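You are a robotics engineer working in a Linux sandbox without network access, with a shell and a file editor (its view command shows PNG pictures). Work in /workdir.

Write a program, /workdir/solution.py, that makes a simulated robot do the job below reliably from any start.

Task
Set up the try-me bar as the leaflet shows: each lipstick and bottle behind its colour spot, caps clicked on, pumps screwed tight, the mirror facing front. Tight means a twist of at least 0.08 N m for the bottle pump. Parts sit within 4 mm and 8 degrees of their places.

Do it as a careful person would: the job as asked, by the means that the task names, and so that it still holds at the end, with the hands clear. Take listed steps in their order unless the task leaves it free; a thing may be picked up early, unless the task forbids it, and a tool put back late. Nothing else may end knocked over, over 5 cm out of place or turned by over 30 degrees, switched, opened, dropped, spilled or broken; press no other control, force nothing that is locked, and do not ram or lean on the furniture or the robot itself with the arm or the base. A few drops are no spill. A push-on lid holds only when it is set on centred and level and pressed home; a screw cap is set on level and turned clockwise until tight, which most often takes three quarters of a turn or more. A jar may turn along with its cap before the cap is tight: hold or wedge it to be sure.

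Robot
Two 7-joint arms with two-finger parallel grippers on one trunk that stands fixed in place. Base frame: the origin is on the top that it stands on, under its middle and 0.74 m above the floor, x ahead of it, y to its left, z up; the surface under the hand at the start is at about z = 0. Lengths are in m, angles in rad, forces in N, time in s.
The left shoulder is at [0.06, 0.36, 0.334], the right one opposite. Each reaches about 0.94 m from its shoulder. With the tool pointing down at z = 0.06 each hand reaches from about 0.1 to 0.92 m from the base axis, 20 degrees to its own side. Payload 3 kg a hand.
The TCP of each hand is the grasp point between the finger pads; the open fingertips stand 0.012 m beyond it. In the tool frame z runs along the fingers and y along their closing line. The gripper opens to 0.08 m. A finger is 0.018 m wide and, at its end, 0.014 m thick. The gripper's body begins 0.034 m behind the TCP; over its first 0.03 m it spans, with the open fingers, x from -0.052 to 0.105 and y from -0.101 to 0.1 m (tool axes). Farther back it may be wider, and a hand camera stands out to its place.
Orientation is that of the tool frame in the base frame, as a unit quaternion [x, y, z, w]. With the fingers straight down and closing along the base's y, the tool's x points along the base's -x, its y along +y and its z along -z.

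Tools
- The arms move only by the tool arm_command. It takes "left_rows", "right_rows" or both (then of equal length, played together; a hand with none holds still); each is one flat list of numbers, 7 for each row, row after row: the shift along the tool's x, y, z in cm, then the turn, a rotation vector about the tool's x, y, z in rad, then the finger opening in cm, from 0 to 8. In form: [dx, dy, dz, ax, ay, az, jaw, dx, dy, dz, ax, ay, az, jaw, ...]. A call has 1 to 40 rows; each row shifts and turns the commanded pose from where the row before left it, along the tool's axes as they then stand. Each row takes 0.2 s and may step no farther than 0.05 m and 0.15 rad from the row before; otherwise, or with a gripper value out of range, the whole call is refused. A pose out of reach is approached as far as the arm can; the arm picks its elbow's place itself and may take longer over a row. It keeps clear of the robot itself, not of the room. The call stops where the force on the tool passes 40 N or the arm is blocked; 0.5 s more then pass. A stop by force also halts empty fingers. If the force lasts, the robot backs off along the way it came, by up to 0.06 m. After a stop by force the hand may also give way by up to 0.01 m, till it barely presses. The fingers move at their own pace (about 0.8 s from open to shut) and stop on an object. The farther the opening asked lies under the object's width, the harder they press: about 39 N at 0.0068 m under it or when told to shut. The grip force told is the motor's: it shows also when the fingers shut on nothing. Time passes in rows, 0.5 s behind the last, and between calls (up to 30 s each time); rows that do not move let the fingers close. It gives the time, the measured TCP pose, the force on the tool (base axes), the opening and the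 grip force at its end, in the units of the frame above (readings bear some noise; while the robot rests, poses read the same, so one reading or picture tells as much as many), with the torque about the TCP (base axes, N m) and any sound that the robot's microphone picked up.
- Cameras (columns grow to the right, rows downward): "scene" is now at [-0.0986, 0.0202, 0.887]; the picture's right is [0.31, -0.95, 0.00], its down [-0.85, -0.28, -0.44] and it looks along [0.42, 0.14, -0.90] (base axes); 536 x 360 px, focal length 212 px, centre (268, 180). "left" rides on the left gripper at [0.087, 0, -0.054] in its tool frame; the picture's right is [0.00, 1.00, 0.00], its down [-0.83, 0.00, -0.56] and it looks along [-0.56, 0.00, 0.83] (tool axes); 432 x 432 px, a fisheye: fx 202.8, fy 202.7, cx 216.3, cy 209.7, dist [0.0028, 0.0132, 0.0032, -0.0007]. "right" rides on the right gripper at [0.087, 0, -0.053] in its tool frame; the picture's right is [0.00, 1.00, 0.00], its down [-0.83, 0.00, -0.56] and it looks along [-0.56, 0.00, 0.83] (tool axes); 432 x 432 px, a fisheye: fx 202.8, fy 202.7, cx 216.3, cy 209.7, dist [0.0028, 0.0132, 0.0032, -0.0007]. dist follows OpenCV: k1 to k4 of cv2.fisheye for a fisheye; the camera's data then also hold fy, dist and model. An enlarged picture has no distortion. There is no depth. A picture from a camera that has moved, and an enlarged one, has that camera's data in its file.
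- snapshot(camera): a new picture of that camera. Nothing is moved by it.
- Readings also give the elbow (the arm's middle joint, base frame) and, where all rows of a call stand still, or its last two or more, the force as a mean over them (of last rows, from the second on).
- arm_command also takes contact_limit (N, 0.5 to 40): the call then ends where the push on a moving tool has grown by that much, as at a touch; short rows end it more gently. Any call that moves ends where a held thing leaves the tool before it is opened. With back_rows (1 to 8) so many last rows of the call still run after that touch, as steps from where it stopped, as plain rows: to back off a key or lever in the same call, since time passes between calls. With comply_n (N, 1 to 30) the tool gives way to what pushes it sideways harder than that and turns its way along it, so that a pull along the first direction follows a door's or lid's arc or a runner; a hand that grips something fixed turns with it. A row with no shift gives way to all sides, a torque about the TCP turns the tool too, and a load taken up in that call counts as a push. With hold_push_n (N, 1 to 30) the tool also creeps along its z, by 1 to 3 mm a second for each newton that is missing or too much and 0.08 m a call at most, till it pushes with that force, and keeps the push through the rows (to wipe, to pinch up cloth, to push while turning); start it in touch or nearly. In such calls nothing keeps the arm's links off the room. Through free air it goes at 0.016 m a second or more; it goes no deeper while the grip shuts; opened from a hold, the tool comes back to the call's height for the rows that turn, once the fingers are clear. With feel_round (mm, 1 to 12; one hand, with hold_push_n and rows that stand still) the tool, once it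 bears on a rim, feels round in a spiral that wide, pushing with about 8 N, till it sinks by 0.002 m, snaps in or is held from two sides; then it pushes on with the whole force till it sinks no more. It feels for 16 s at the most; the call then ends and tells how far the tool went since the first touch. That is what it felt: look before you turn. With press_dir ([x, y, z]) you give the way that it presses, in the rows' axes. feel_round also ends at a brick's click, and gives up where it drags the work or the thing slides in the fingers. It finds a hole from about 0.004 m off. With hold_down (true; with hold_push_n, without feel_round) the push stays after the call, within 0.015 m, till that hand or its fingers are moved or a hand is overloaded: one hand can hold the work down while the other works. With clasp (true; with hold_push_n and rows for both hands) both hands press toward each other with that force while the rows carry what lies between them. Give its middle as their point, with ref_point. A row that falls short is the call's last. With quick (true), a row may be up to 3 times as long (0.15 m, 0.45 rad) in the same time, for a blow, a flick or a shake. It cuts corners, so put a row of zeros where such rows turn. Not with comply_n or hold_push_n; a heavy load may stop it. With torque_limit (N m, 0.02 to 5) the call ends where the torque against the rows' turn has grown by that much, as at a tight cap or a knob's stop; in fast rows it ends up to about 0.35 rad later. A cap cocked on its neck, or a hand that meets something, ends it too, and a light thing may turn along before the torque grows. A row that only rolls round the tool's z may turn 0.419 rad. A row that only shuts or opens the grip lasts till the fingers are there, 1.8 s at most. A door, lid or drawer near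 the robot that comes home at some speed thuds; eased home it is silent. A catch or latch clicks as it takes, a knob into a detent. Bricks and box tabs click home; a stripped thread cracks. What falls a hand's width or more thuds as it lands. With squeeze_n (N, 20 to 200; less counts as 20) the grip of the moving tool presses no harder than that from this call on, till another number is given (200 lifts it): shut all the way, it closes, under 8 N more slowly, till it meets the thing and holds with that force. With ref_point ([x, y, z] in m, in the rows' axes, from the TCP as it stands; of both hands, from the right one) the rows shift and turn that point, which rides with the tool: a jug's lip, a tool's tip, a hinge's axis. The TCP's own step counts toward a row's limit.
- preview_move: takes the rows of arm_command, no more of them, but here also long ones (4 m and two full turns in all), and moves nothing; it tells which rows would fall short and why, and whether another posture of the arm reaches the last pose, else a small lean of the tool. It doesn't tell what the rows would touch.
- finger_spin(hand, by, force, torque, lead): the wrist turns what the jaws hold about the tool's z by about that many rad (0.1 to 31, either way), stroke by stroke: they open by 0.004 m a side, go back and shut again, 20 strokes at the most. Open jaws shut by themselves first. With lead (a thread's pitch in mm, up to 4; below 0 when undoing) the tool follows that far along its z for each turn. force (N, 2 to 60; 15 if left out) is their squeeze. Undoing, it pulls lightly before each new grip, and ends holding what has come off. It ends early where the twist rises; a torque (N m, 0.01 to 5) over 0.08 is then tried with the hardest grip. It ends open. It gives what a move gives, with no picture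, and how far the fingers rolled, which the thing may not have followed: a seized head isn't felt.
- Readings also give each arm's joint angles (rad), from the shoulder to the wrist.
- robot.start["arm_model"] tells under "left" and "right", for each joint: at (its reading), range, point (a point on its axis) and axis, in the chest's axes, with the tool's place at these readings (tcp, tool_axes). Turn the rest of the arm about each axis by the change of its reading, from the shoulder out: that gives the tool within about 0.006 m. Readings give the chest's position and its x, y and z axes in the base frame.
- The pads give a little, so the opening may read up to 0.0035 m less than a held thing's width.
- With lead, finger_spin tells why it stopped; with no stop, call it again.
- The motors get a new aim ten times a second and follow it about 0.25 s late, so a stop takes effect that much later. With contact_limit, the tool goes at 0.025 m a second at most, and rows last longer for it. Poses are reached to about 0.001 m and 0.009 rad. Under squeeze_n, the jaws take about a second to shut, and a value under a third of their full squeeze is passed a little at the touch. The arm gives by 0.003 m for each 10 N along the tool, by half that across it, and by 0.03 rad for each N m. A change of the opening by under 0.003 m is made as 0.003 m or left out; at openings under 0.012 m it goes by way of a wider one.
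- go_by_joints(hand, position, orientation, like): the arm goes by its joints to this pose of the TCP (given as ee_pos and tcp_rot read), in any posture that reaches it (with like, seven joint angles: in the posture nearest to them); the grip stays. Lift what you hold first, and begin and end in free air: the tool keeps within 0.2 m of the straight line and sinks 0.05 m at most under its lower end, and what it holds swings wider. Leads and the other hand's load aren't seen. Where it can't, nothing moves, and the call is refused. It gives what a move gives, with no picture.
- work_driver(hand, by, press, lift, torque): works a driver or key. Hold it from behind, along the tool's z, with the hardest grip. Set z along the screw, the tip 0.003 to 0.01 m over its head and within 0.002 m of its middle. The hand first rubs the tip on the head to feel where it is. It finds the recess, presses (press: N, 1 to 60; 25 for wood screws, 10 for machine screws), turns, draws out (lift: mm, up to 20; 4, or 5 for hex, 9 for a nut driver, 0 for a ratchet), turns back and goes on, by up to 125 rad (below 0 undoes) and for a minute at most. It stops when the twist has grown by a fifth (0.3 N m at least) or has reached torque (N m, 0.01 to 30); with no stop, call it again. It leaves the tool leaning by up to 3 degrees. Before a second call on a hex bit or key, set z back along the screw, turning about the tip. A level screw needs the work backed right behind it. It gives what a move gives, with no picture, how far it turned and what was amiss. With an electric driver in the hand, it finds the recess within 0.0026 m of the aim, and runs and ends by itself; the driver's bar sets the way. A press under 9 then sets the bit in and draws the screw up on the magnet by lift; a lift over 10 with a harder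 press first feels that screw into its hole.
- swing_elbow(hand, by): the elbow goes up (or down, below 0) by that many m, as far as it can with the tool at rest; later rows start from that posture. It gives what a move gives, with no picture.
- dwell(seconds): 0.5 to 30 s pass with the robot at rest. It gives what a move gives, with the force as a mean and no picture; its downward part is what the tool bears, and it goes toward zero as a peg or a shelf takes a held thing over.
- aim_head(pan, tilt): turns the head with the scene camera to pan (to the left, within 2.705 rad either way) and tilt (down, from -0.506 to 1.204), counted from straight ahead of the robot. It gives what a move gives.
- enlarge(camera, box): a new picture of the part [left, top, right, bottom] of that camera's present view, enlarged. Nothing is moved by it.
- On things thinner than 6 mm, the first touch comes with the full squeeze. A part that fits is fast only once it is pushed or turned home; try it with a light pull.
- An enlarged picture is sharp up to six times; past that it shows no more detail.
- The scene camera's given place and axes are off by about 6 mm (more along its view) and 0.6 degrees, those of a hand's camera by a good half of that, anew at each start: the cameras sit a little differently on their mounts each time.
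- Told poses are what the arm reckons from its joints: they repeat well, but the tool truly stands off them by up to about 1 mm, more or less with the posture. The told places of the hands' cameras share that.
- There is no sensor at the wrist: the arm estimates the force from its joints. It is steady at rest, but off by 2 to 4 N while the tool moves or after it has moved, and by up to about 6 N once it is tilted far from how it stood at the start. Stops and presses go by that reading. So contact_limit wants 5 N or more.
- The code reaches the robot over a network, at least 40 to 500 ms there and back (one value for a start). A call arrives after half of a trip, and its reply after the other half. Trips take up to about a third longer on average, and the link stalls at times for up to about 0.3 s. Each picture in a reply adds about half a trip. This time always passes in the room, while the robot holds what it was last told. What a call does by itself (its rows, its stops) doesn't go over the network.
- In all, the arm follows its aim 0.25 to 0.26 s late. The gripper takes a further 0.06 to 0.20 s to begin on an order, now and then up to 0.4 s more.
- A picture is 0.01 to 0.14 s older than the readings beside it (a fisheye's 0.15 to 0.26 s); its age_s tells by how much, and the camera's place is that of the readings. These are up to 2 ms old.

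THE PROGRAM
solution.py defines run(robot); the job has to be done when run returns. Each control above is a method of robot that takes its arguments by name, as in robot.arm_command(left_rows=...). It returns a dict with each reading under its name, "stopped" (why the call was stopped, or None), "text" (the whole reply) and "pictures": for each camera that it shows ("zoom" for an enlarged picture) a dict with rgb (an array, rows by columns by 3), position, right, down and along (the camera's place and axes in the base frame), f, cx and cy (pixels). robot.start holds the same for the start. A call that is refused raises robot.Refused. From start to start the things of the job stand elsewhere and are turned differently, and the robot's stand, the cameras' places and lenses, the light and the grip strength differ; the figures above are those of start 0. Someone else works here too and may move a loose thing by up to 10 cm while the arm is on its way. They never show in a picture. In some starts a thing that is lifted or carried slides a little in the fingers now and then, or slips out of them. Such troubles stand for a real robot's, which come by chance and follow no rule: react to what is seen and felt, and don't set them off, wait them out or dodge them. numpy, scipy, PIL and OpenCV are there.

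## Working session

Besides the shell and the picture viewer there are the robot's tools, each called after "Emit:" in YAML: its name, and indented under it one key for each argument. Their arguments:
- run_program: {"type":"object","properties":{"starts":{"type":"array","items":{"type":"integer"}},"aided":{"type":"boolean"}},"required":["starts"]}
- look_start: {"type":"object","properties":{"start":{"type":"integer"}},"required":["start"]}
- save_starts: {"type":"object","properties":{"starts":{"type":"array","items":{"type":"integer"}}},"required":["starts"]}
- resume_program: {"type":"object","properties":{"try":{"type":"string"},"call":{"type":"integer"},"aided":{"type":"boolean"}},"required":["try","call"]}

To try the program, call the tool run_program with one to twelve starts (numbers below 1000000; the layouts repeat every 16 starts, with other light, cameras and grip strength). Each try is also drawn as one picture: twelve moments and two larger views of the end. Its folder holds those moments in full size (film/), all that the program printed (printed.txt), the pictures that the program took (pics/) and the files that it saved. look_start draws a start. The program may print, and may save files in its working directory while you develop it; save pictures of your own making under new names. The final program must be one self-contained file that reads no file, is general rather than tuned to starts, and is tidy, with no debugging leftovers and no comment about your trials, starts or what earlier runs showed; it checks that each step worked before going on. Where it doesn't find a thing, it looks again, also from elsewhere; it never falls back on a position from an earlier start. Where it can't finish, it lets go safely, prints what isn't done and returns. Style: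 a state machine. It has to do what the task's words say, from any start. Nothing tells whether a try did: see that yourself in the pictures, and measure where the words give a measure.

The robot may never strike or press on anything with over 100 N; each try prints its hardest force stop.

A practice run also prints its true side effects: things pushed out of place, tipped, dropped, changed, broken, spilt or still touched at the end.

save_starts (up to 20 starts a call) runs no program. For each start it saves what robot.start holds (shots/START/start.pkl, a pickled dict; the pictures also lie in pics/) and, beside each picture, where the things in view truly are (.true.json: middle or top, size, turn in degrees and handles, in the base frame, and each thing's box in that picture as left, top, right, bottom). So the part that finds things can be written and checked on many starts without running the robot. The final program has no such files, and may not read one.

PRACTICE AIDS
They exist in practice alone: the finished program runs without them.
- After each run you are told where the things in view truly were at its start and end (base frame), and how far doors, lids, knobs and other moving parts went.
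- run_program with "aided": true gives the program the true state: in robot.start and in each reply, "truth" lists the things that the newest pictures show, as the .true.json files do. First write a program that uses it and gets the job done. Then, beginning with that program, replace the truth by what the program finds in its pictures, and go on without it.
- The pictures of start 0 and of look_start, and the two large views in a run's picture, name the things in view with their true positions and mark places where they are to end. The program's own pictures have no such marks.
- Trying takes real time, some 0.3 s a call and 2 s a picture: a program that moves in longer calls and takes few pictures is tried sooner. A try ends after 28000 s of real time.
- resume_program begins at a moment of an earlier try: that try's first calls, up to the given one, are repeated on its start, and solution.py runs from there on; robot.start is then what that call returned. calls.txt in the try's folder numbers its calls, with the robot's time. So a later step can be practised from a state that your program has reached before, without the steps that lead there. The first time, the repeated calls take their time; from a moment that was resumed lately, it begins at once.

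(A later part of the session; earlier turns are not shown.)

```bash
cd /workdir; cat src/p3*.py src/p4*.py
```

```text
# ---------------------------------------------------------------- the robot

DOWN = pose(turn=(0, np.pi, 0))
CAMERA_MOUNT = pose((0.087, 0, -0.0535), (0, -0.595, 0)) @ upright(yaw=np.pi / 2)
WIDE_OPEN = 0.08
ROW_LIMIT = 40
WRIST_BEHIND, WRIST_NEAREST, WRIST_FARTHEST, WRIST_TWIST = 0.207, 0.306, 0.76, 2.65
PLAIN_POSE, PLAIN_JOINTS = upright(0.48, 0, 0.45) @ DOWN, (-0.25, 0.0, 2.05, 0.0, 1.35, 0.0)
STAND = Shape([Round(106, 0, 50), Block(150, 56, 40, 125)]), np.eye(4)


class Setback(Exception):
    """A step did not go as planned; the job takes stock and tries again."""


@functools.lru_cache
def hand_shape(opening):
    """The gripper, open by so many mm, with its camera and the wrist, in the tool's frame."""
    fingers = [Block(width, outer - inner, low, high, y=side * (opening + outer + inner) / 2)
               for side in (-1, 1)
               for width, inner, outer, low, high in ((18, 0, 15, -7, 12), (20, 6, 21, -15, -7), (21, 9, 27, -34, -15))]
    return Shape([*fingers, Block(46, 206, -55, -34)],
                 soft=[Block(64, 206, -110, -55), Block(28, 34, -91, -50, x=-42), Block(40, 32, -90, -60, x=93),
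                       Block(18, 32, -60, -52, x=91), Block(50, 14, -105, -72, x=55), Block(50, 180, -165, -110),
                       Round(112, -290, -110)])


def limb(a, b, thickness):
    """The shape and the pose of a link that runs from the point a to the point b."""
    way, cap = unit(b - a), 0.4 * thickness
    return (Shape([Round(thickness, -cap, norm(b - a) / MM + cap)]),
            pose(a, unit(np.cross((0, 0, 1), way)) * np.arccos(way[2])))


def steps_between(A, B, stride, swing=0.0):
    """The poses along the straight way from A to B, which turns by swing about the vertical."""
    turn = turn_of(inverse(A) @ upright(yaw=-swing) @ B)
    n = int(max(norm(B[:3, 3] - A[:3, 3]) / stride, (norm(turn) + abs(swing)) / (4 * stride))) + 1
    return [pose(A[:3, 3] + (B - A)[:3, 3] * share, (0, 0, swing * share)) @ pose(-A[:3, 3]) @ A @ pose(turn=turn * share)
            for share in np.arange(1, n + 1) / n]


class Camera:
    """One of the robot's cameras. mend corrects its told pose; white is the table's colour in it."""

    def __init__(self, robot, name):
        self.robot, self.name = robot, name
        self.whole = robot.snapshot(camera=name)["pictures"][name]
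        self.mend, self.white = np.eye(4), np.full(3, 180.0)

    def enlarge(self, *groups):
        """One view from an enlarged picture of each group of pixels."""
        size, pictures = np.array(self.whole["rgb"].shape[1::-1]), []
        for pixels in groups:
            low = np.clip(pixels.min(0), 0, size - 24)
            box = [float(v) for v in (*low, *np.clip(pixels.max(0), low + 24, size))]
            pictures.append(self.robot.enlarge(camera=self.name, box=box)["pictures"]["zoom"])
        return View(stitched(pictures) if len(pictures) > 1 else pictures[0], self.mend, self.white)


class Rig:
    """The robot with its newest readings, what it has heard, its two arms and its scene camera."""

    def __init__(self, robot):
        self.robot, self.heard = robot, ""
        self.readings = robot.aim_head(pan=0.1, tilt=1.08)
        self.camera = Camera(robot, "scene")
        self.arms = [Arm(self, "left"), Arm(self, "right")]

    def act(self, control, **arguments):
        self.readings = getattr(self.robot, control)(**arguments)
        self.heard += self.readings["text"].partition("heard:")[2].partition("\n")[0]
        return self.readings

    def look(self, *groups):
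        """A view of these groups of points from the scene camera, which knows what the robot hides."""
        whole = View(self.camera.whole, self.camera.mend, self.camera.white)
        view = self.camera.enlarge(*(whole.project(points) for points in groups))
        return view.behind([STAND, *(part for arm in self.arms for part in arm.body())])


class Arm:
    """One arm with its gripper and camera; aim is the pose and jaw the opening that it was last told.

    doubts lists the poses that it had trouble with, each with the cost of trying it again.
    """

    def __init__(self, rig, side):
        self.rig, self.side = rig, side
        self.sign = 1 if side == "left" else -1
        self.shoulder = np.array([0.06, 0.36 * self.sign, 0.334])
        self.column = limb(self.shoulder * (1, 1, 0), self.shoulder, 190)
        self.camera = Camera(rig.robot, side)
        self.aim, self.jaw, self.doubts = self.tool, WIDE_OPEN, []

    def reading(self, name):
        return np.array(self.rig.readings[f"{self.side}_{name}"])

    @property
    def tool(self):
        return pose(self.reading("ee_pos"), Rotation.from_quat(self.reading("tcp_rot")).as_rotvec())

    @property
    def opening(self):
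        return float(self.reading("opening"))

    @property
    def holding(self):
        return self.jaw == 0 and self.opening > 2 * MM

    def body(self):
        elbow, wrist = self.reading("elbow"), apply(self.tool, (0, 0, -WRIST_BEHIND))
        return [self.column, limb(self.shoulder, elbow, 220), limb(elbow, wrist, 220),
                (hand_shape(round(self.opening / MM)), self.tool)]

    def posture(self, T):
        """The wrist's distance and bearing from the shoulder, and its twist from the middle of its range."""
        x, y, _ = apply(T, (0, 0, -WRIST_BEHIND)) - self.shoulder
        bearing = np.arctan2(y, x)
        return np.hypot(x, y), bearing, wrapped(np.arctan2(-T[0, 1], T[1, 1]) - bearing + self.sign * np.pi / 4)

    def within_reach(self, T):
        """The pose T, moved out from the shoulder if it is too near to it."""
        distance, bearing, _ = self.posture(T)
        return upright(*max(WRIST_NEAREST - distance, 0) * np.array([np.cos(bearing), np.sin(bearing)])) @ T

    def route(self, start, goal, level, stride):
        """The poses on the way up to the level, across round the shoulder, and down to the goal."""
        A, B = (raised(T, max(level - T[2, 3], 0)) for T in (start, goal))
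        across = steps_between(A, B, stride, sum(self.posture(B)[1:]) - sum(self.posture(A)[1:]))
        path = [start, A, A, *map(self.within_reach, across[:-1]), B, B, goal, goal]
        return [T for pair in zip(path, path[1:]) for T in steps_between(*pair, 1.05 * stride)]

    def rows(self, poses):
        rows = []
        for A, B in zip([self.aim, *poses], poses):
            step = inverse(A) @ B
            rows += [*step[:3, 3] * 100, *turn_of(step), self.jaw * 100]
        return {f"{self.side}_rows": [float(v) for v in rows]}

    def reaches(self, poses):
        """Whether the arm could follow these poses."""
        return "every row is in reach" in self.rig.robot.preview_move(**self.rows(poses[:ROW_LIMIT]))["text"]

    def play(self, poses, **options):
        """Plays one row for each pose. Returns the reply; the aim follows where the arm stopped short."""
        held = self.holding
        reply = self.rig.act("arm_command", **self.rows(poses), **options)
        miss = inverse(poses[-1]) @ self.tool
        short = norm(miss[:3, 3]) > 2.5 * MM or norm(turn_of(miss)) > 0.025
        self.aim = self.tool if short or reply["stopped"] else poses[-1]
        if held and (not self.holding or "left the tool" in str(reply["stopped"])):
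            raise Setback(f"the {self.side} hand has lost what it held")
        return reply

    def follow(self, poses):
        """Moves through free air."""
        for first in range(0, len(poses), ROW_LIMIT):
            stretch = poses[first:first + ROW_LIMIT]
            stopped = self.play(stretch)["stopped"]
            miss = inverse(stretch[-1]) @ self.tool
            if stopped or norm(miss[:3, 3]) > 12 * MM or norm(turn_of(miss)) > 0.05:
                raise Setback(f"the {self.side} arm did not get there ({stopped or 'out of reach'})")

    def move(self, goal):
        self.follow([*steps_between(self.aim, goal, 0.025), goal])

    def swing(self, bearing):
        """Lifts the hand high and swings it round the shoulder to this bearing, in the arm's plain posture."""
        now = self.posture(self.aim)[1]
        bearings = np.linspace(now, bearing, int(abs(bearing - now) / 1.4) + 2)
        poses = [upright(*self.shoulder[:2], 0, b) @ PLAIN_POSE for b in bearings]
        if norm((self.aim - poses[0])[:3, 3]) > 20 * MM:
            try:
                self.follow(self.route(self.aim, poses[0], 0.33, 0.035))
            except Setback:
                if self.tool[2, 3] < 0.3:
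                    raise
        for b, T in zip(bearings[1:], poses[1:]):
            joints = [float(-self.sign * b), *PLAIN_JOINTS]
            if np.abs(self.reading("joint angles") - joints).max() > 0.2:
                self.rig.act("go_by_joints", hand=self.side, position=T[:3, 3].tolist(), like=joints,
                             orientation=Rotation.from_matrix(T[:3, :3]).as_quat().tolist())
                self.aim = self.tool

    def park(self):
        self.swing(1.6 * self.sign)

    def settle(self, goal, point=(0, 0, 0)):
        """Moves to the goal, then nudges the tool till this point of it is where the goal puts it."""
        self.move(goal)
        for _ in range(4):
            miss = inverse(self.tool) @ goal
            if norm((apply(miss, point) - point) * (1, 1, 0.5)) < 0.4 * MM and norm(turn_of(miss)) < 0.01:
                break
            self.play([self.aim @ pose(0.8 * miss[:3, 3], 0.8 * turn_of(miss))])
        self.aim = goal

    def feel_down(self, depth, force):
        """Goes straight down by depth or till the push has grown by force. Returns the reply."""
        return self.play(steps_between(self.aim, raised(self.aim, -depth), max(2 * MM, depth / 35)),
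                         contact_limit=force)

    def sink_to(self, level, beyond=0.0):
        """Goes gently down to the level, and beyond, unless it bears on something. Returns how far it is short."""
        for force in (6, 9):
            if self.tool[2, 3] > level + 2 * MM:
                self.feel_down(self.aim[2, 3] - level + beyond, force)
        return self.tool[2, 3] - level

    def grip(self, opening, squeeze=200):
        self.jaw = min(opening, WIDE_OPEN)
        self.rig.act("arm_command", **self.rows([self.aim] * 2), squeeze_n=squeeze)

    def look(self, points):
        """A view of these points from the hand's camera, which knows what the robot hides."""
        lens, q = self.camera.whole, apply(inverse(self.tool @ CAMERA_MOUNT @ self.camera.mend), points)
        angle = np.minimum(np.arctan2(norm(q[:, :2]), q[:, 2]), 0.9)
        bent = angle * np.polyval([*lens["dist"][::-1], 1], angle ** 2)
        view = self.camera.enlarge(unit(q[:, :2]) * bent[:, None] * lens["f"] + (lens["cx"], lens["cy"]))
        return view.behind([STAND, self.column, (Shape(hand_shape(round(self.opening / MM)).drawn), self.tool)])


# ---------------------------------------------------------------- the things of the job

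@dataclass(eq=False)
class Paint:
    """A colour: its hue and the hue's spread in degrees, and the range of its depth."""
    hue: float
    spread: float
    palest: float
    deepest: float

    def matches(self, view, points):
        hue, depth = view.colours(points)
        beyond = depth - depth.clip(self.palest, self.deepest)
        return np.exp(-(wrapped(hue - self.hue, 360) / self.spread) ** 4 - (beyond / 0.04) ** 2)


class Speckle:
    """The look of a bundle of swabs: light, colourless and full of fine detail."""

    @staticmethod
    def matches(view, points):
        around = view.project(points)[..., None, :] + spread_over(4, 4)[:, :2]
        light = (sample(view.rgb, around) / view.white).mean((-2, -1)) > 0.35
        return (sample(view.detail, around).min(-1) / 0.04 - 0.7).clip(0, 1) * light * (view.colours(points)[1] < 0.1)


class Shade:
    """The look of clear plastic: colourless, and a little darker than the table all round it."""

    @staticmethod
    def matches(view, points):
        ring = circle(0, 0, 0, 26 * MM, 12 * MM)[0]
        inside, around = (sample(view.tone, view.project(points[..., None, :] + r)).mean(-1) for r in (ring / 5, ring))
        darker = np.percentile(around, 40, -1) - inside.mean(-1)
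        return (darker / 0.05).clip(0, 1) * (darker < 0.45) * (view.colours(points)[1] < 0.16)


@dataclass(eq=False)
class Kind:
    """A sort of thing. stance is its pose over its place on the table; standing so, it shows its paint between
    the heights painted (mm). However it lies, it shows the paint badge at the points badged.

    The fingers hold it by its width, with squeeze (N) at most: from above at one of the heights grips (mm),
    from the side at one of the heights waists.
    """
    name: str
    shape: Shape
    stance: np.ndarray = None
    paint: Paint = None
    painted: tuple = ()
    badge: Paint = None
    badged: np.ndarray = None
    width: float = 0.0
    grips: tuple = ()
    waists: tuple = ()
    squeeze: float = 200


def on_axis(*heights):
    return np.outer(heights, (0, 0, MM))


BAR_TOP = 32
GOLD = Paint(77, 9, 0.5, 1.4)
LIPSTICK_COLUMNS, BOTTLE_COLUMNS = (-99, -33, 33, 99), (-112, -46)
SPOTS = ([Round(21.5, BAR_TOP, BAR_TOP, x, -56) for x in LIPSTICK_COLUMNS]
         + [Round(18.6, BAR_TOP, BAR_TOP, x, 8) for x in BOTTLE_COLUMNS])
SPOT_PLACES = np.array([spot.middle for spot in SPOTS])
LIPSTICK_SHAPE = Shape([Block(19.1, 19.1, 0, 35.8), Round(15, 35.8, 50.6)], soft=[Round(12.5, 50.6, 71)], period=np.pi / 2)
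BOTTLE_SHAPE = Shape([Block(36, 36, 0, 61.6), Round(18, 61.6, 72.7)], [Round(11.7, 72.7, 72.7)], period=np.pi / 2, step=2 * MM)

BAR = Kind("bar", Shape([], [*SPOTS, Block(290, 144, BAR_TOP, BAR_TOP)], [Block(290, 144, 0, BAR_TOP)], step=3 * MM))
LEAFLET = Kind("leaflet", Shape([], [Block(420, 297, 0, 0, y=148.5)], [Block(420, 297, -40, 0, y=148.5)], step=8 * MM),
               pose((0, 0, 4 * MM), (60 * DEG, 0, 0)))
HOLDER = Kind("pump holder", Shape([Block(110, 50, 0, 56)], period=np.pi, step=4 * MM), upright())
REST = Kind("mirror rest", Shape([Block(96, 50, 0, 22)], period=np.pi, step=4 * MM), upright())
BOTTLES = [Kind(f"{name} bottle", BOTTLE_SHAPE, upright(), paint, (48, 62), paint,
                np.concatenate([on_axis(64, 70), corners_of((-16, -16, 2), (16, 16, 60)) * MM]),
                width=36 * MM, grips=(54, 60, 64), waists=(46, 28))
           for name, paint in (("buff", Paint(62, 8, 0.3, 0.48)), ("pecan", Paint(62, 7, 0.56, 0.8)))]
LIPSTICKS = [Kind(f"{name} lipstick", LIPSTICK_SHAPE, upright(), paint, (8, 66), paint, on_axis(18, 5, 31, 55, 64),
                  width=19.5 * MM, grips=(41,), waists=(31, 14))
             for name, paint in (("ruby", Paint(26, 12, 0.55, 1.7)), ("coral", Paint(51, 9, 0.62, 1.4)),
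                                 ("petal", Paint(5, 15, 0.3, 0.52)), ("plum", Paint(-32, 22, 0.17, 0.8)))]
PUMP = Kind("pump", Shape([Round(24.7, 0, 19.5), Round(15.4, 26.3, 39), Round(4, -48, 0)], [], [Round(9, 19.5, 26.3)], 0),
            upright(z=56 * MM), GOLD, (3, 17), GOLD, on_axis(10, 4, 16),
            width=25 * MM, grips=(14.5, 17.5, 21), waists=(12,))
MIRROR = Kind("mirror", Shape([Block(70, 6, 0, 124)], period=np.pi, step=4 * MM, wobbles=True),
              pose((0, 0, 4 * MM), (-3 * DEG, 0, 0)), Paint(7, 16, 0.13, 0.33), (122, 125), Paint(5, 22, 0.11, 0.42),
              np.concatenate([on_axis(12, 122.5), *(on_axis(2, 42, 82, 122.5) + (x * MM, 0, 0) for x in (-33.5, 33.5))]),
              width=6 * MM, grips=(110, 116), waists=(98, 66, 34))
POT = Kind("swab pot", Shape([Round(36.2, 1, 57.6)], [Round(33, 57.6, 57.6)], [Round(30, 57.6, 78)], 0),
           upright(), Speckle, (64, 76), Speckle, on_axis(69),
           width=36 * MM, grips=(51, 58), waists=(48, 28), squeeze=25)
CAP = Kind("cap", Shape([Round(21, 0, 40.8)], [Round(21, 5.5, 5.5)], period=0),
           upright(), Shade, (8, 36), Paint(75, 9, 0.3, 1.4),
           np.concatenate([on_axis(3), circle(0, 0, 3 * MM, 9.5 * MM, 10 * MM)[0]]),
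           width=20.5 * MM, grips=(32, 40), waists=(32, 16), squeeze=25)
WALL = Shape([], [Block(0, 200, 0, 0, y=y) for y in range(-400, 500, 200)], [Block(20, 1500, 500, 500, x=10)], step=8 * MM)
MIRROR_IN_REST = Shape([Block(69, 6, 18, 125), Block(96, 50, -4, 18)], step=4 * MM)
PUMP_SEATS = (-32 * MM, 32 * MM)
```

```bash
cd /workdir; cat src/p5*.py
```

```text
# ---------------------------------------------------------------- finding things

CELL = 5 * MM
TABLE_TOP = np.dstack(np.meshgrid(np.arange(0.06, 0.72, CELL), np.arange(-0.58, 0.62, CELL), 0.0))
ROOM = TABLE_TOP[:, :, None] + np.outer(np.arange(12, 130, 15), (0, 0, MM))
ALIKE, FALLEN_ALIKE, STILL_ALIKE = 0.42, 0.36, 0.12


def peaks(response, apart, floor, most):
    """The rows and the columns of the highest local maxima."""
    rows, columns = np.nonzero((response >= cv2.dilate(response, disc(apart))) & (response > floor))
    order = np.argsort(-response[rows, columns])[:most]
    return rows[order], columns[order]


def find_bar(view):
    """The bar's pose, from its pattern of bright spots on black, or None."""
    cell, low, high = 2 * MM, TABLE_TOP[0, 0], TABLE_TOP[-1, -1]
    grid = np.dstack(np.meshgrid(np.arange(low[0], high[0], cell), np.arange(low[1], high[1], cell), BAR_TOP * MM))
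    plan = sample(view.tone, view.project(grid)).max(-1)
    spotty = (cv2.erode(plan, disc(3)) - cv2.dilate(plan, disc(8) - np.pad(disc(7), 1))).clip(0)
    near_spot = np.minimum(cv2.dilate(spotty, disc(2)), 0.3)
    best, most = None, 1.3
    for a, b in itertools.permutations(grid[peaks(blurred(spotty, 1.5), 5, 0.02, 40)][:, :2], 2):
        if abs(norm(b - a) - norm(SPOT_PLACES[3] - SPOT_PLACES[0])) < 10 * MM:
            T = upright(*(a + b) / 2, yaw=np.arctan2(*(b - a)[::-1])) @ upright(y=-SPOT_PLACES[0, 1])
            score = sample(near_spot, (apply(T, SPOT_PLACES) - low)[:, :2] / cell).sum()
            if score > most:
                best, most = T, score
    return None if best is None else fit_resting([view], BAR.shape, best, 4 * MM)


def find_leaflet(view):
    guesses = [upright(0.5, 0, 0, yaw * DEG) @ LEAFLET.stance for yaw in range(-114, -65, 2)]
    T = search_edges([view], LEAFLET.shape, guesses, spread_over(0.3, 6 * MM, (0.6, 0, 0)), 3 * MM)
    return fit_edges([view], LEAFLET.shape, T, reaches=(6, 4, 2))


def find_wall(view, leaflet):
    """The pose of the wall, from its foot line; if that does not show, it may be right behind the leaflet."""
    nearest, view = upright(LEAFLET.shape.around(leaflet, 0)[:, 0].max()), view.behind([(LEAFLET.shape, leaflet)])
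    T = search_edges([view], WALL, [nearest], np.outer(np.arange(-5, 100), (2 * MM, 0, 0)), 2 * MM)
    T = fit_edges([view], WALL, T, (1, 0, 0, 0, 0, 1), (4, 3))
    return T @ upright(-6 * MM) if outline_share([view], WALL, T) > 0.5 else nearest


def spots_seen(view, bar, reach):
    """The bar's spots that the view shows clearly: the place of each on the bar, and its pixel."""
    bar = fit_resting([view], BAR.shape, bar, 2 * reach)
    for spot in (Shape([spot], period=0) for spot in SPOTS):
        T = fit_resting([view], spot, bar, reach)
        if outline_share([view], spot, T) > 0.55:
            yield spot.middle, view.project(apply(T, spot.middle))


def calibrate(camera, views, bar, doubt):
    """Mends the camera, and its views, from the bar's spots. Returns the bar's pose, which may be off by doubt."""
    def bar_at(x):
        return bar @ upright(x[6], x[7], 0, x[8])

    def misses(x):
        for view in views:
            view.camera = view.told @ pose(x[:3], x[3:6])
        return np.concatenate([x[:3] / (6 * MM), x[3:6] / (0.6 * DEG), x[6:] / doubt,
                               *((view.project(apply(bar_at(x), spot)) - pixel) * view.pixel(apply(bar, spot)) / (0.3 * MM)
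                                 for view, spot, pixel in sights)])

    best = np.zeros(9)
    for reach in (15 * MM, 6 * MM, 3 * MM):
        sights = [(view, *sight) for view in views for sight in spots_seen(view, bar_at(best), reach)]
        best = least_squares(misses, best, x_scale=MM, loss="soft_l1", f_scale=reach / MM).x
        met = (norm(misses(best)[9:].reshape(-1, 2)) < 3).sum()
    if met < 3.5 * len(views):
        raise Setback(f"the {camera.name} camera does not show the bar well enough")
    colours = np.concatenate([view.rgb[::4, ::4].reshape(-1, 3) for view in views])
    camera.mend = pose(best[:3], best[3:6])
    camera.white[:] = np.median(colours[colours.sum(1) > np.median(colours.sum(1))], 0)
    return bar_at(best)


def spot_order(views, bar, kinds, spots):
    """The kinds in the order of the spots that have their colours."""
    spots = apply(bar, spots)
    matches = [sum(kind.paint.matches(view, spots) * view.shows(spots) for view in views) for kind in kinds]
    return [kinds[k] for k in linear_sum_assignment(np.log(np.transpose(matches) + 1e-9), maximize=True)[1]]


def painted_places(views, kind):
    """The places on the table over which the views agree that this kind's paint shows."""
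    levels, paint, most = np.linspace(*kind.painted, 4) * MM + kind.stance[2, 3], kind.paint, 40
    found, count = np.zeros((2, *TABLE_TOP.shape[:2]))
    for view, level in itertools.product(views, levels):
        framed = view.frames(TABLE_TOP + (0, 0, level))
        found[framed] += paint.matches(view, TABLE_TOP[framed] + (0, 0, level))
        count += framed
    return TABLE_TOP[peaks(blurred(found / (count + len(levels) / 2), 1), 5, 0.06, most)]


def likeness(views, kind, T):
    """How well the views bear out that a thing of this kind has about the pose T, from 0 to 1."""
    share = np.mean([outline_share([view], kind.shape, fit_edges([view], kind.shape, T, reaches=(2, 1)))
                     for view in views])
    if kind.paint is None:
        return share
    axis = apply(T, np.outer(np.linspace(*kind.painted, 12), (0, 0, MM)))
    faces = [axis + 0.35 * kind.width * unit(np.cross(np.cross(T[:3, 2], view.eye - axis), T[:3, 2])) for view in views]
    return share * np.sqrt(0.1 + 1.8 * np.mean([kind.paint.matches(*pair) for pair in zip(views, faces)]))


def right_way_round(views, T):
    """The mirror's pose T, turned or upended if the views show its glass elsewhere than this pose puts it."""
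    def pinkness(T, low, high):
        face = apply(T, np.concatenate([on_axis(*np.linspace(low, high, 4)) + (x * MM, 0, 0) for x in range(-20, 21, 10)]))
        sides = [-unit(view.eye - face.mean(0)) @ T[:3, 1] for view in views]
        return np.array([(side, (MIRROR.badge.matches(view, face[view.shows(face)]) - 0.5).sum())
                         for side, view in zip(sides, views)]).T

    middle = pose(MIRROR.shape.middle)
    side, pink = pinkness(T, 34, 90)
    if (side * np.abs(side)) @ pink > 0:
        T = T @ upright(yaw=np.pi)
    (side, top), (_, foot) = pinkness(T, 104, 118), pinkness(T, 6, 20)
    if side.clip(0) ** 2 @ (top - foot) > 1:
        T = T @ middle @ DOWN @ inverse(middle)
    return T


@functools.lru_cache
def attitudes(kind):
    """The ways in which a fallen thing may be turned, as poses that put its first badged point at the origin."""
    rolls = np.arange(0, max(kind.shape.period - DEG, DEG), (15 if kind is MIRROR else 30) * DEG)
    leans = np.arange(0, 136 if kind in BOTTLES else 181, 15) * DEG
    return [upright(yaw=yaw) @ pose(turn=(lean, 0, 0)) @ upright(yaw=roll) @ pose(-kind.badged[0])
            for lean, roll in itertools.product(leans, rolls)
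            for yaw in np.linspace(0, 2 * np.pi, max(round(28 * np.sin(lean)), 1), endpoint=False)]


def fallen_guesses(views, kind, room, votes, lead):
    """The likeliest poses of a thing whose badge shows near the lead, going by the votes over the room."""
    shape, cell = kind.shape, room[1, 0, 0, 0] - room[0, 0, 0, 0]
    stride = round(norm(shape.high - shape.low) / (25 * cell))
    votes = ndimage.maximum_filter(votes, 3 if stride > 1 else 1)
    near = norm(room - lead) < max(np.ptp(kind.badged, axis=0)) + 25 * MM
    near &= ndimage.maximum_filter(votes, 9) > 0.5 * votes[near].max()
    anchors = room[::stride, ::stride, ::stride][near[::stride, ::stride, ::stride]]
    shares, guesses = [], []
    for T in attitudes(kind):
        cells = np.int32((apply(T, kind.badged) + anchors[:, None] - room[0, 0, 0]) / cell + 0.5)
        foot = anchors[:, 2] + apply(T, shape.skin(6 * MM))[:, 2].min()
        share = votes[tuple(cells.clip(0, np.array(votes.shape) - 1).T)].mean(0)
        shares.append(share * (foot > -stride * cell) * (foot < 62 * MM))
    least = 0.7 * np.max(shares, initial=0)
    for T, share in zip(attitudes(kind), shares):
        best = [k for k in np.argsort(-share)[:400] if share[k] > least]
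        if best:
            scores = edge_scores(views, shape, pose(anchors[best[0]]) @ T, anchors[best] - anchors[best[0]],
                                 max(stride * cell / 2, 1.2 * MM)) * np.sqrt(share[best])
            guesses.append((scores.max(), pose(anchors[best][scores.argmax()]) @ T))
    return [T for _, T in sorted(guesses, key=lambda guess: -guess[0])[:16]]


def fit_fallen(views, kind, T):
    """Fits a thing that may lie any way to the views. Returns its likeness and its pose."""
    shape = kind.shape
    for reach in np.geomspace(norm(shape.high - shape.low) / (16 * MM), 0.6, 8):
        T = fit_edges(views, shape, T, (1, 1, 1, 1, 1, shape.period > 0), [reach], T @ pose(shape.middle))
    foot = apply(T, shape.skin(2 * MM))[:, 2].min()
    badge = np.mean([kind.badge.matches(view, apply(T, kind.badged)) for view in views])
    alike = np.mean([outline_share([view], shape, T) for view in views]) * np.sqrt(min(1.5 * badge, 1)) * (foot > -4 * MM)
    if shape.period == 0:
        T = T @ upright(yaw=np.arctan2(T[2, 1], T[2, 0]))
    for level in (0, BAR_TOP * MM):
        if abs(foot - level) < 2.5 * MM:
            T = raised(T, level - foot)
    return alike, right_way_round(views, T) if kind is MIRROR else T


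@dataclass(eq=False)
class Thing:
    """A thing on the table; its pose is None while it is lost or in a hand. moves counts its moves aside."""
    kind: Kind
    pose: np.ndarray = None
    moves: int = 0

    @property
    def fallen(self):
        return lean_of(self.pose) > 7 * DEG or abs(self.pose[2, 3] - self.kind.stance[2, 3]) > 5 * MM


class Table:
    """What is known to be where, and the room that other, unknown things take up."""

    def __init__(self):
        self.things = [Thing(kind) for kind in (BAR, LEAFLET, *BOTTLES[::-1], *LIPSTICKS, HOLDER, PUMP, PUMP,
                                                MIRROR, REST, POT, CAP, CAP, CAP, CAP)]
        self.bar, self.leaflet = self.things[:2]
        self.cluttered, self.clutter = None, np.zeros((0, 3))

    def known(self, kind):
        return [thing for thing in self.things if thing.kind is kind and thing.pose is not None]

    def lost(self, kind):
        return [thing for thing in self.things if thing.kind is kind and thing.pose is None]

    def screens(self, *but):
        return [(thing.kind.shape, thing.pose) for thing in self.things if thing.pose is not None and thing not in but]

    def fits(self, thing, T):
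        """Whether the other things leave room for this thing's middle in the pose T."""
        shape = thing.kind.shape
        core = apply(T, shape.solids[0].middle)
        return all(other.distance(apply(inverse(at), core)) > 0.6 * shape.solids[0].half.min()
                   for other, at in self.screens(thing)) or thing.kind in (MIRROR, REST)

    def showing(self, views, thing, T):
        """The sharpest few views that would show most of the thing in the pose T."""
        shape = thing.kind.shape.solids[0]
        body = apply(T, corners_of(shape.middle - 0.7 * shape.half, shape.middle + 0.9 * shape.half))
        views = [view.behind(self.screens(thing)) for view in views
                 if view.frames(body).all() and view.pixel(body[0]) < 1.7 * MM]
        views = sorted((view for view in views if view.shows(body).sum() >= 4), key=lambda view: view.pixel(body[0]))
        return views[:3]

    def measure(self, views, thing, T, reach, turns=(0,)):
        """Looks for the thing near the pose T. Returns its likeness (None if hidden) and its pose."""
        views = self.showing(views, thing, T)
        if not views:
            return None, T
        T = fit_resting(views, thing.kind.shape, T, reach, turns)
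        if thing.kind is MIRROR and right_way_round(views, T)[:3, 1] @ T[:3, 1] < 0:
            T = fit_resting(views, MIRROR.shape, upright(*T[:2, 3], 0, yaw_of(T) + np.pi) @ MIRROR.stance, 10 * MM)
        return likeness(views, thing.kind, T), T

    def share_seen(self, views, thing, T):
        """How much of the thing's outline the sharpest few views show near the pose T."""
        shape = thing.kind.shape
        views = [view.behind(self.screens(thing)) for view in views if view.frames(apply(T, shape.corners)).mean() > 0.7]
        views = sorted((view for view in views if len(view.outline(shape, T)[0]) > 25), key=lambda view: view.pixel(T[:3, 3]))
        return np.mean([outline_share([view], shape, fit_resting([view], shape, T, MM)) for view in views[:3]] or 0)

    def strange_room(self, views):
        """For each place and level, the share of the views that show something unknown there."""
        votes = np.zeros((*ROOM.shape[:-1], 2))
        for view in views:
            framed = view.frames(ROOM)
            votes[framed] += sample(view.behind(self.screens()).strange(), view.project(ROOM[framed]))
        return votes[..., 1] / (votes[..., 0] + 0.15)

    def guesses(self, views, kind):
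        """Poses near which a thing of this kind may stand, likeliest first, with a reach and turns to search."""
        turns = np.arange(0, kind.shape.period + DEG, 8 * DEG)
        if kind is PUMP:
            for holder, seat in itertools.product(self.known(HOLDER), PUMP_SEATS):
                yield holder.pose @ upright(seat) @ kind.stance, 5 * MM, turns
        elif kind is HOLDER:
            for place in painted_places(views, PUMP):
                yield pose(place), 44 * MM, turns
        elif kind is MIRROR:
            for place in painted_places(views, kind):
                T = pose(place) @ kind.stance
                near = [view for view in views if view.shows(apply(T, MIRROR_IN_REST.corners)).mean() > 0.6]
                yield fit_resting(near[:4], MIRROR_IN_REST, T, 48 * MM, np.arange(0, 360, 8) * DEG), 5 * MM, [0]
        elif kind is REST:
            for mirror in self.known(MIRROR):
                yield upright(*mirror.pose[:2, 3], 0, yaw_of(mirror.pose)), 5 * MM, [0]
        elif kind is CAP:
            filled = self.strange_room(views)[..., :3].mean(-1)
            for place in TABLE_TOP[peaks(blurred(filled, 1.4) - blurred(filled, 4), 4, 0.1, 40)]:
                yield pose(place), 14 * MM, turns
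        else:
            for place in painted_places(views, kind):
                yield pose(place), 14 * MM, turns

    def search(self, views):
        """Looks all over the views for the things that are lost."""
        for kind in dict.fromkeys(thing.kind for thing in self.things[2:] if thing.pose is None):
            lost = self.lost(kind)
            finds = (self.measure(views, lost[0], *guess) for guess in self.guesses(views, kind)
                     if self.fits(lost[0], guess[0]))
            finds = list(itertools.islice((find for find in finds if find[0] is not None), 2 + 3 * len(lost)))
            for alike, T in sorted(finds, key=lambda find: -find[0]):
                if lost and alike > ALIKE and self.fits(lost[0], T):
                    lost.pop().pose = T

    def badge_votes(self, views, kind, points):
        """For each point, how well the views agree that this kind's badge shows there, on no known thing."""
        coloured = [*self.screens(self.bar, *self.known(REST), *self.known(HOLDER)), (Shape(SPOTS), self.bar.pose)]
        found, count = np.zeros((2, *points.shape[:-1]), np.float32)
        for view in views:
            framed = view.frames(points)
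            unexplained = sample(view.behind(coloured).unexplained(), view.project(points[framed]))
            found[framed] += unexplained * kind.badge.matches(view, points[framed])
            count[framed] += unexplained
        return (found - 0.5).clip(0) / (count + 0.5)

    def leads(self, views, kind, last_seen):
        """The few points where a lost thing of this kind is likeliest to lie."""
        room = TABLE_TOP[:, :, None] + on_axis(*range(4, 85, 6))
        votes = ndimage.gaussian_filter(self.badge_votes(views, kind, room), 0.7)
        votes /= 1 + (norm((room - last_seen[:3, 3])[..., :2]) / 0.3) ** 2
        rows, columns = peaks(votes.max(-1), 10, 0.02, 3)
        return room[rows, columns, votes[rows, columns].argmax(-1)]

    def identify(self, views, thing, lead):
        """Takes the pose of a lost thing from close views of the lead, if they show it there."""
        kind, half = thing.kind, norm(thing.kind.shape.high - thing.kind.shape.low)
        ticks = [np.arange(low, high, 2 * MM) for low, high in zip((*lead[:2] - half, 0), (*lead[:2] + half, 0.14))]
        room = np.stack(np.meshgrid(*ticks, indexing="ij"), -1)
        votes, views = self.badge_votes(views, kind, room), [view.behind(self.screens()) for view in views]
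        finds = [fit_fallen(views, kind, T) for T in fallen_guesses(views, kind, room, votes, lead)]
        alike, T = max(finds, key=lambda find: find[0], default=(0, None))
        self.last = alike, T
        if alike > FALLEN_ALIKE:
            thing.pose = T

    def review(self, views, things):
        """Measures again those of the things that the views should show; what is not there is lost."""
        for thing in things:
            showing = self.showing(views, thing, thing.pose)
            if showing and likeness(showing, thing.kind, thing.pose) < STILL_ALIKE:
                thing.pose = None

    def review_bar(self, views):
        """Finds the bar again if it has moved."""
        poses = itertools.chain([self.bar.pose], map(find_bar, views[::-1]))
        self.bar.pose = next((T for T in poses if T is not None and self.share_seen(views, self.bar, T) > 0.5), self.bar.pose)

    def map_clutter(self, views):
        """Notes the room that bulky unknown things take up, less what has become known since."""
        if self.cluttered is None:
            self.cluttered = np.minimum.accumulate(self.strange_room(views) > 0.6, -1)
        filled = ndimage.binary_opening(self.cluttered, np.ones((4, 4, 1)))
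        for shape, T in self.screens():
            filled[filled] = shape.distance(apply(inverse(T), ROOM[filled])) > 25 * MM
        bulky = ndimage.binary_opening(filled, np.ones((7, 7, 1)))
        self.cluttered = ndimage.binary_propagation(bulky, mask=filled)
        self.clutter = ROOM[self.cluttered] + (0, 0, 15 * MM)
```

```bash
cd /workdir; cat src/p6*.py
```

```text
# ---------------------------------------------------------------- planning

TILTS = np.array([0, 12, -12, 24, 36, 48]) * DEG
SIDE_TILTS = np.outer((1, -1), (34, 42, 50, 58, 74, 90, 106, 122, 138)).ravel() * DEG
ACROSS = upright(yaw=np.pi / 2)
JAW_SLACK = 10 * MM
STROKE = 1.0
STOP_COST = 6


@dataclass(eq=False)
class Place:
    """Where a thing belongs. seat is its pose in the bar's frame. Counted from there, it enters at the
    height entry, has to be well centred at the height rim, and rests at the height loose till it is
    fastened to the thing in the place on."""
    kind: Kind
    seat: np.ndarray
    entry: float
    rim: float
    loose: float = 0.0
    on: "Place" = None
    thing: Thing = None
    done: bool = False
    setbacks: int = 0

    @property
    def name(self):
        return f"{self.kind.name} of the {self.on.name}" if self.on else self.kind.name


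ASIDE, IN_REST = Place(None, None, 20 * MM, 12 * MM), Place(None, None, 18 * MM, 18 * MM)


def leaflet_steps(views, bar):
    """The places of the bar, step by step in the leaflet's order."""
    def pocket(kind, x, y, floor):
        depth = (BAR_TOP - floor) * MM
        return Place(kind, upright(x * MM, y * MM, floor * MM), depth, depth)

    bottles = [pocket(kind, x, 40, 10) for kind, x in zip(spot_order(views, bar, BOTTLES, SPOT_PLACES[4:]), BOTTLE_COLUMNS)]
    lipsticks = [pocket(kind, x, -28, 16)
                 for kind, x in zip(spot_order(views, bar, LIPSTICKS, SPOT_PLACES[:4]), LIPSTICK_COLUMNS)]
    pumps = [Place(PUMP, raised(bottle.seat, 62 * MM), 59 * MM, 11.3 * MM, 6 * MM, bottle) for bottle in bottles]
    caps = [Place(CAP, raised(lipstick.seat, 36 * MM), 35 * MM, 15 * MM, on=lipstick) for lipstick in lipsticks]
    return [bottles, pumps, [pocket(POT, 112, 40, 12)], [pocket(MIRROR, 36, 52, 10)], lipsticks, caps]


class Relief:
    """How high the given points stand over each place of the table, with wider and wider margins."""

    CELL, LOW, SIZE = 2 * MM, np.array([-0.1, -0.8]), np.array([500, 800])
    ASIDE = np.array([2, 4, 6, 10, 16, 24]) * MM
    ABOVE = np.array([1, 2, 3, 6, 12, 20]) * MM
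    COSTS = np.array([np.inf, 12, 6, 3, 2, 1])

    def __init__(self, points):
        layers = [np.zeros(self.SIZE, np.float32)]
        np.maximum.at(layers[0], self.cells(points), np.float32(points[:, 2]))
        for more in np.diff(self.ASIDE, prepend=0):
            layers.append(cv2.dilate(layers[-1], disc(round(more / self.CELL))))
        self.layers = np.dstack(layers[1:])

    def cells(self, points):
        return tuple(np.int32((points[:, :2] - self.LOW) / self.CELL).clip(0, self.SIZE - 1).T)

    def sunk(self, points):
        """For each margin aside, how far the points reach under the relief."""
        return (self.layers[self.cells(points)] - points[:, 2:]).max(0)

    def rise(self, points):
        """How far the points have to rise to be well clear."""
        return max(self.sunk(points)[-1], 45 * MM - points[:, 2].min()) + self.ABOVE[-1]

    def crowding(self, T, opening):
        """A cost for the hand in the pose T that grows as it nears things; infinite where it would touch."""
        skin = hand_shape(round(opening / MM)).skin(8 * MM)
        points, tips = apply(T, skin), skin[:, 2] > 0
        near = (self.sunk(points[tips]) > -MM) | (self.sunk(points[~tips]) > -self.ABOVE)
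        return self.COSTS[near].sum()

    def free_spots(self):
        """The middles of the widest free areas of the table within easy reach."""
        near, far = np.transpose(self.cells(np.array([(0.2, -0.5), (0.55, 0.55)])))
        free = ndimage.distance_transform_edt(self.layers[..., 0] == 0)[near[0]:far[0], near[1]:far[1]]
        return [(*(cell + near) * self.CELL + self.LOW, 0) for cell in np.transpose(peaks(np.float32(free), 15, 20, 8))]

    def blinds(self, T, point):
        """Whether something hides the point from the camera of a hand in the pose T."""
        return self.sunk(np.linspace((T @ CAMERA_MOUNT)[:3, 3], point, 30)[:-9])[0] > 0


def strain(arm, T):
    """A cost for the pose T that grows towards the arm's limits; infinite beyond them."""
    (distance, bearing, twist), lean = arm.posture(T), lean_of(T @ DOWN)
    outward = np.arcsin(T[0, 2] * np.cos(bearing) + T[1, 2] * np.sin(bearing))
    nearest = max(WRIST_NEAREST - 0.088 * (1 - np.cos(outward)), 0.11 + 0.55 * outward)
    spare = min(distance - nearest, (WRIST_FARTHEST - distance) / 5, (WRIST_TWIST - abs(twist)) / 10)
    if spare < 0 or lean > 62 * DEG or abs(T[2, 1]) > 0.45:
        return np.inf
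    doubt = sum(cost for D, cost in arm.doubts if gap(D, T) < 20 * MM and norm(turn_of(inverse(D) @ T)) < 0.3)
    return 1.5 * np.exp(-spare / 0.025) + 6 * max(-arm.sign * bearing - 1, 0) + 10 * max(lean - 0.85, abs(T[2, 1])) + doubt


def side_holds(kind):
    """The ways to hold a thing from the side: the tool's point and tilt, and a cost. The fingertips reach
    well past its axis, or only so far that they stay clear of what it lies on."""
    for (rank, height), tilt in itertools.product(enumerate(kind.waists), SIDE_TILTS):
        tips = 12 * MM * abs(np.sin(tilt)) + 9 * MM * abs(np.cos(tilt))
        for past in {min(kind.width / 2 - 1.5 * MM, tips), 8 * MM if kind is MIRROR else min(kind.width / 2 - 3 * MM, tips)}:
            yield ACROSS @ upright(np.sign(tilt) * (tips - past), z=height * MM), tilt, 16 + 2 * rank + 0.5 * abs(past / MM - 8)
        if kind is MIRROR:
            yield upright(np.sign(tilt) * 22 * MM, z=height * MM), tilt, 14 + 2 * rank


@functools.lru_cache
def holds(kind):
    """The ways to hold a thing of this kind: the tool's pose in the thing's frame, each with a cost."""
    ways = [(upright(z=height * MM), tilt, 2.5 * rank + 8 * abs(tilt))
            for rank, height in enumerate(kind.grips) for tilt in TILTS]
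    ways += [(ACROSS @ point, tilt, cost + 8) for point, tilt, cost in ways if kind is MIRROR]
    hand, found = hand_shape(round(WIDE_OPEN / MM)), []
    for (point, tilt, cost), side in itertools.product([*ways, *side_holds(kind)], (0, np.pi) if kind is MIRROR else (0,)):
        hold = upright(yaw=side) @ point @ DOWN @ pose(turn=(0, tilt, 0))
        if hand.distance(apply(inverse(hold), kind.shape.skin(2 * MM))).min() > 1.5 * MM:
            found.append((hold, cost + (tilt < 0)))
    return found


def span(kind, hold):
    """The width of the thing between the fingers."""
    return 2 * kind.shape.high[0] if kind is MIRROR and abs(hold[0, 1]) > 0.5 else kind.width


@functools.lru_cache
def spins(kind):
    """The turns about its own axis that make no difference to a thing of this kind."""
    step = 2 * np.pi if kind is MIRROR else kind.shape.period or 15 * DEG
    return [upright(yaw=yaw) for yaw in np.arange(0, 2 * np.pi - DEG, step)]


@dataclass
class Plan:
    """How a thing gets to the pose goal of a place; hold is the tool's pose in the thing's frame.
    With no goal, the thing is fastened where it is."""
    cost: float
    arm: Arm
    thing: Thing
    hold: np.ndarray
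    place: Place
    goal: np.ndarray = None
    tries: int = 0

    @property
    def width(self):
        return span(self.thing.kind, self.hold)


def hand_cost(arm, relief, kind, T, hold):
    """The cost of having the open hand round a thing in the pose T."""
    cost = strain(arm, T @ hold)
    if cost < np.inf:
        cost += relief.crowding(T @ hold, span(kind, hold) + JAW_SLACK)
    if cost < np.inf:
        cost += 3 * relief.blinds(T @ hold, (T @ hold)[:3, 3] - (0, 0, 24 * MM))
    return cost


def grasp_costs(arms, relief, kind, T):
    """The cost of having the hand round a thing in the pose T, for each arm, hold and spin."""
    return np.array([[[awkward / 2 + hand_cost(arm, relief, kind, T, spin @ hold) for spin in spins(kind)]
                      for hold, awkward in holds(kind)] for arm in arms])


def carry_plans(arms, relief, thing, *stages):
    """The plans to bring the thing on by way of one stop, a place and a pose, of each stage. Each plan is for
    the first move and bears the cost of all. At the last stop the camera is best kept in front."""
    kind, onward = thing.kind, None
    taking = grasp_costs(arms, relief, kind, thing.pose)
    if taking.min() == np.inf or not all(stages):
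        return []
    for stage in stages[::-1]:
        giving = np.array([grasp_costs(arms, relief, kind, T) for _, T in stage])
        if onward is None:
            giving += [[2 * (1 + (spin @ hold)[1, 0]) for spin in spins(kind)] for hold, _ in holds(kind)]
        else:
            giving += STOP_COST + (giving + onward).min((1, 2, 3), keepdims=True)
        onward = giving.min((0, 3), keepdims=True)
    costs, plans = taking.min(-1) + giving.min(-1), []
    for stop, arm, way in np.argwhere(costs < np.inf):
        (place, goal), hold = stages[0][stop], holds(kind)[way][0]
        taken, given = spins(kind)[taking[arm, way].argmin()], spins(kind)[giving[stop, arm, way].argmin()]
        plans.append(Plan(costs[stop, arm, way], arms[arm], thing, taken @ hold, place, goal @ given @ inverse(taken)))
    return plans


def lying_poses(kind, spot):
    """The poses in which a thing may be laid down on this spot, front up."""
    lying = pose((0, 0, kind.width / 2), (-np.pi / 2, 0, 0)) @ pose(-kind.shape.middle)
    return [upright(*spot, yaw * DEG) @ lying for yaw in range(0, 360, 30)]


def fastening_plans(arms, relief, place):
    """The plans to grip the thing that sits loose in this place, with room for the strokes."""
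    hold, _ = holds(place.kind)[0]
    for arm, spin in itertools.product(arms, spins(place.kind)):
        sweep = [spin @ upright(yaw=-share * STROKE) @ hold for share in np.linspace(-0.2, 1.6, 7)]
        cost = np.mean([hand_cost(arm, relief, place.kind, place.thing.pose, T) for T in sweep])
        if cost < np.inf:
            yield Plan(cost, arm, place.thing, spin @ hold, place)
```

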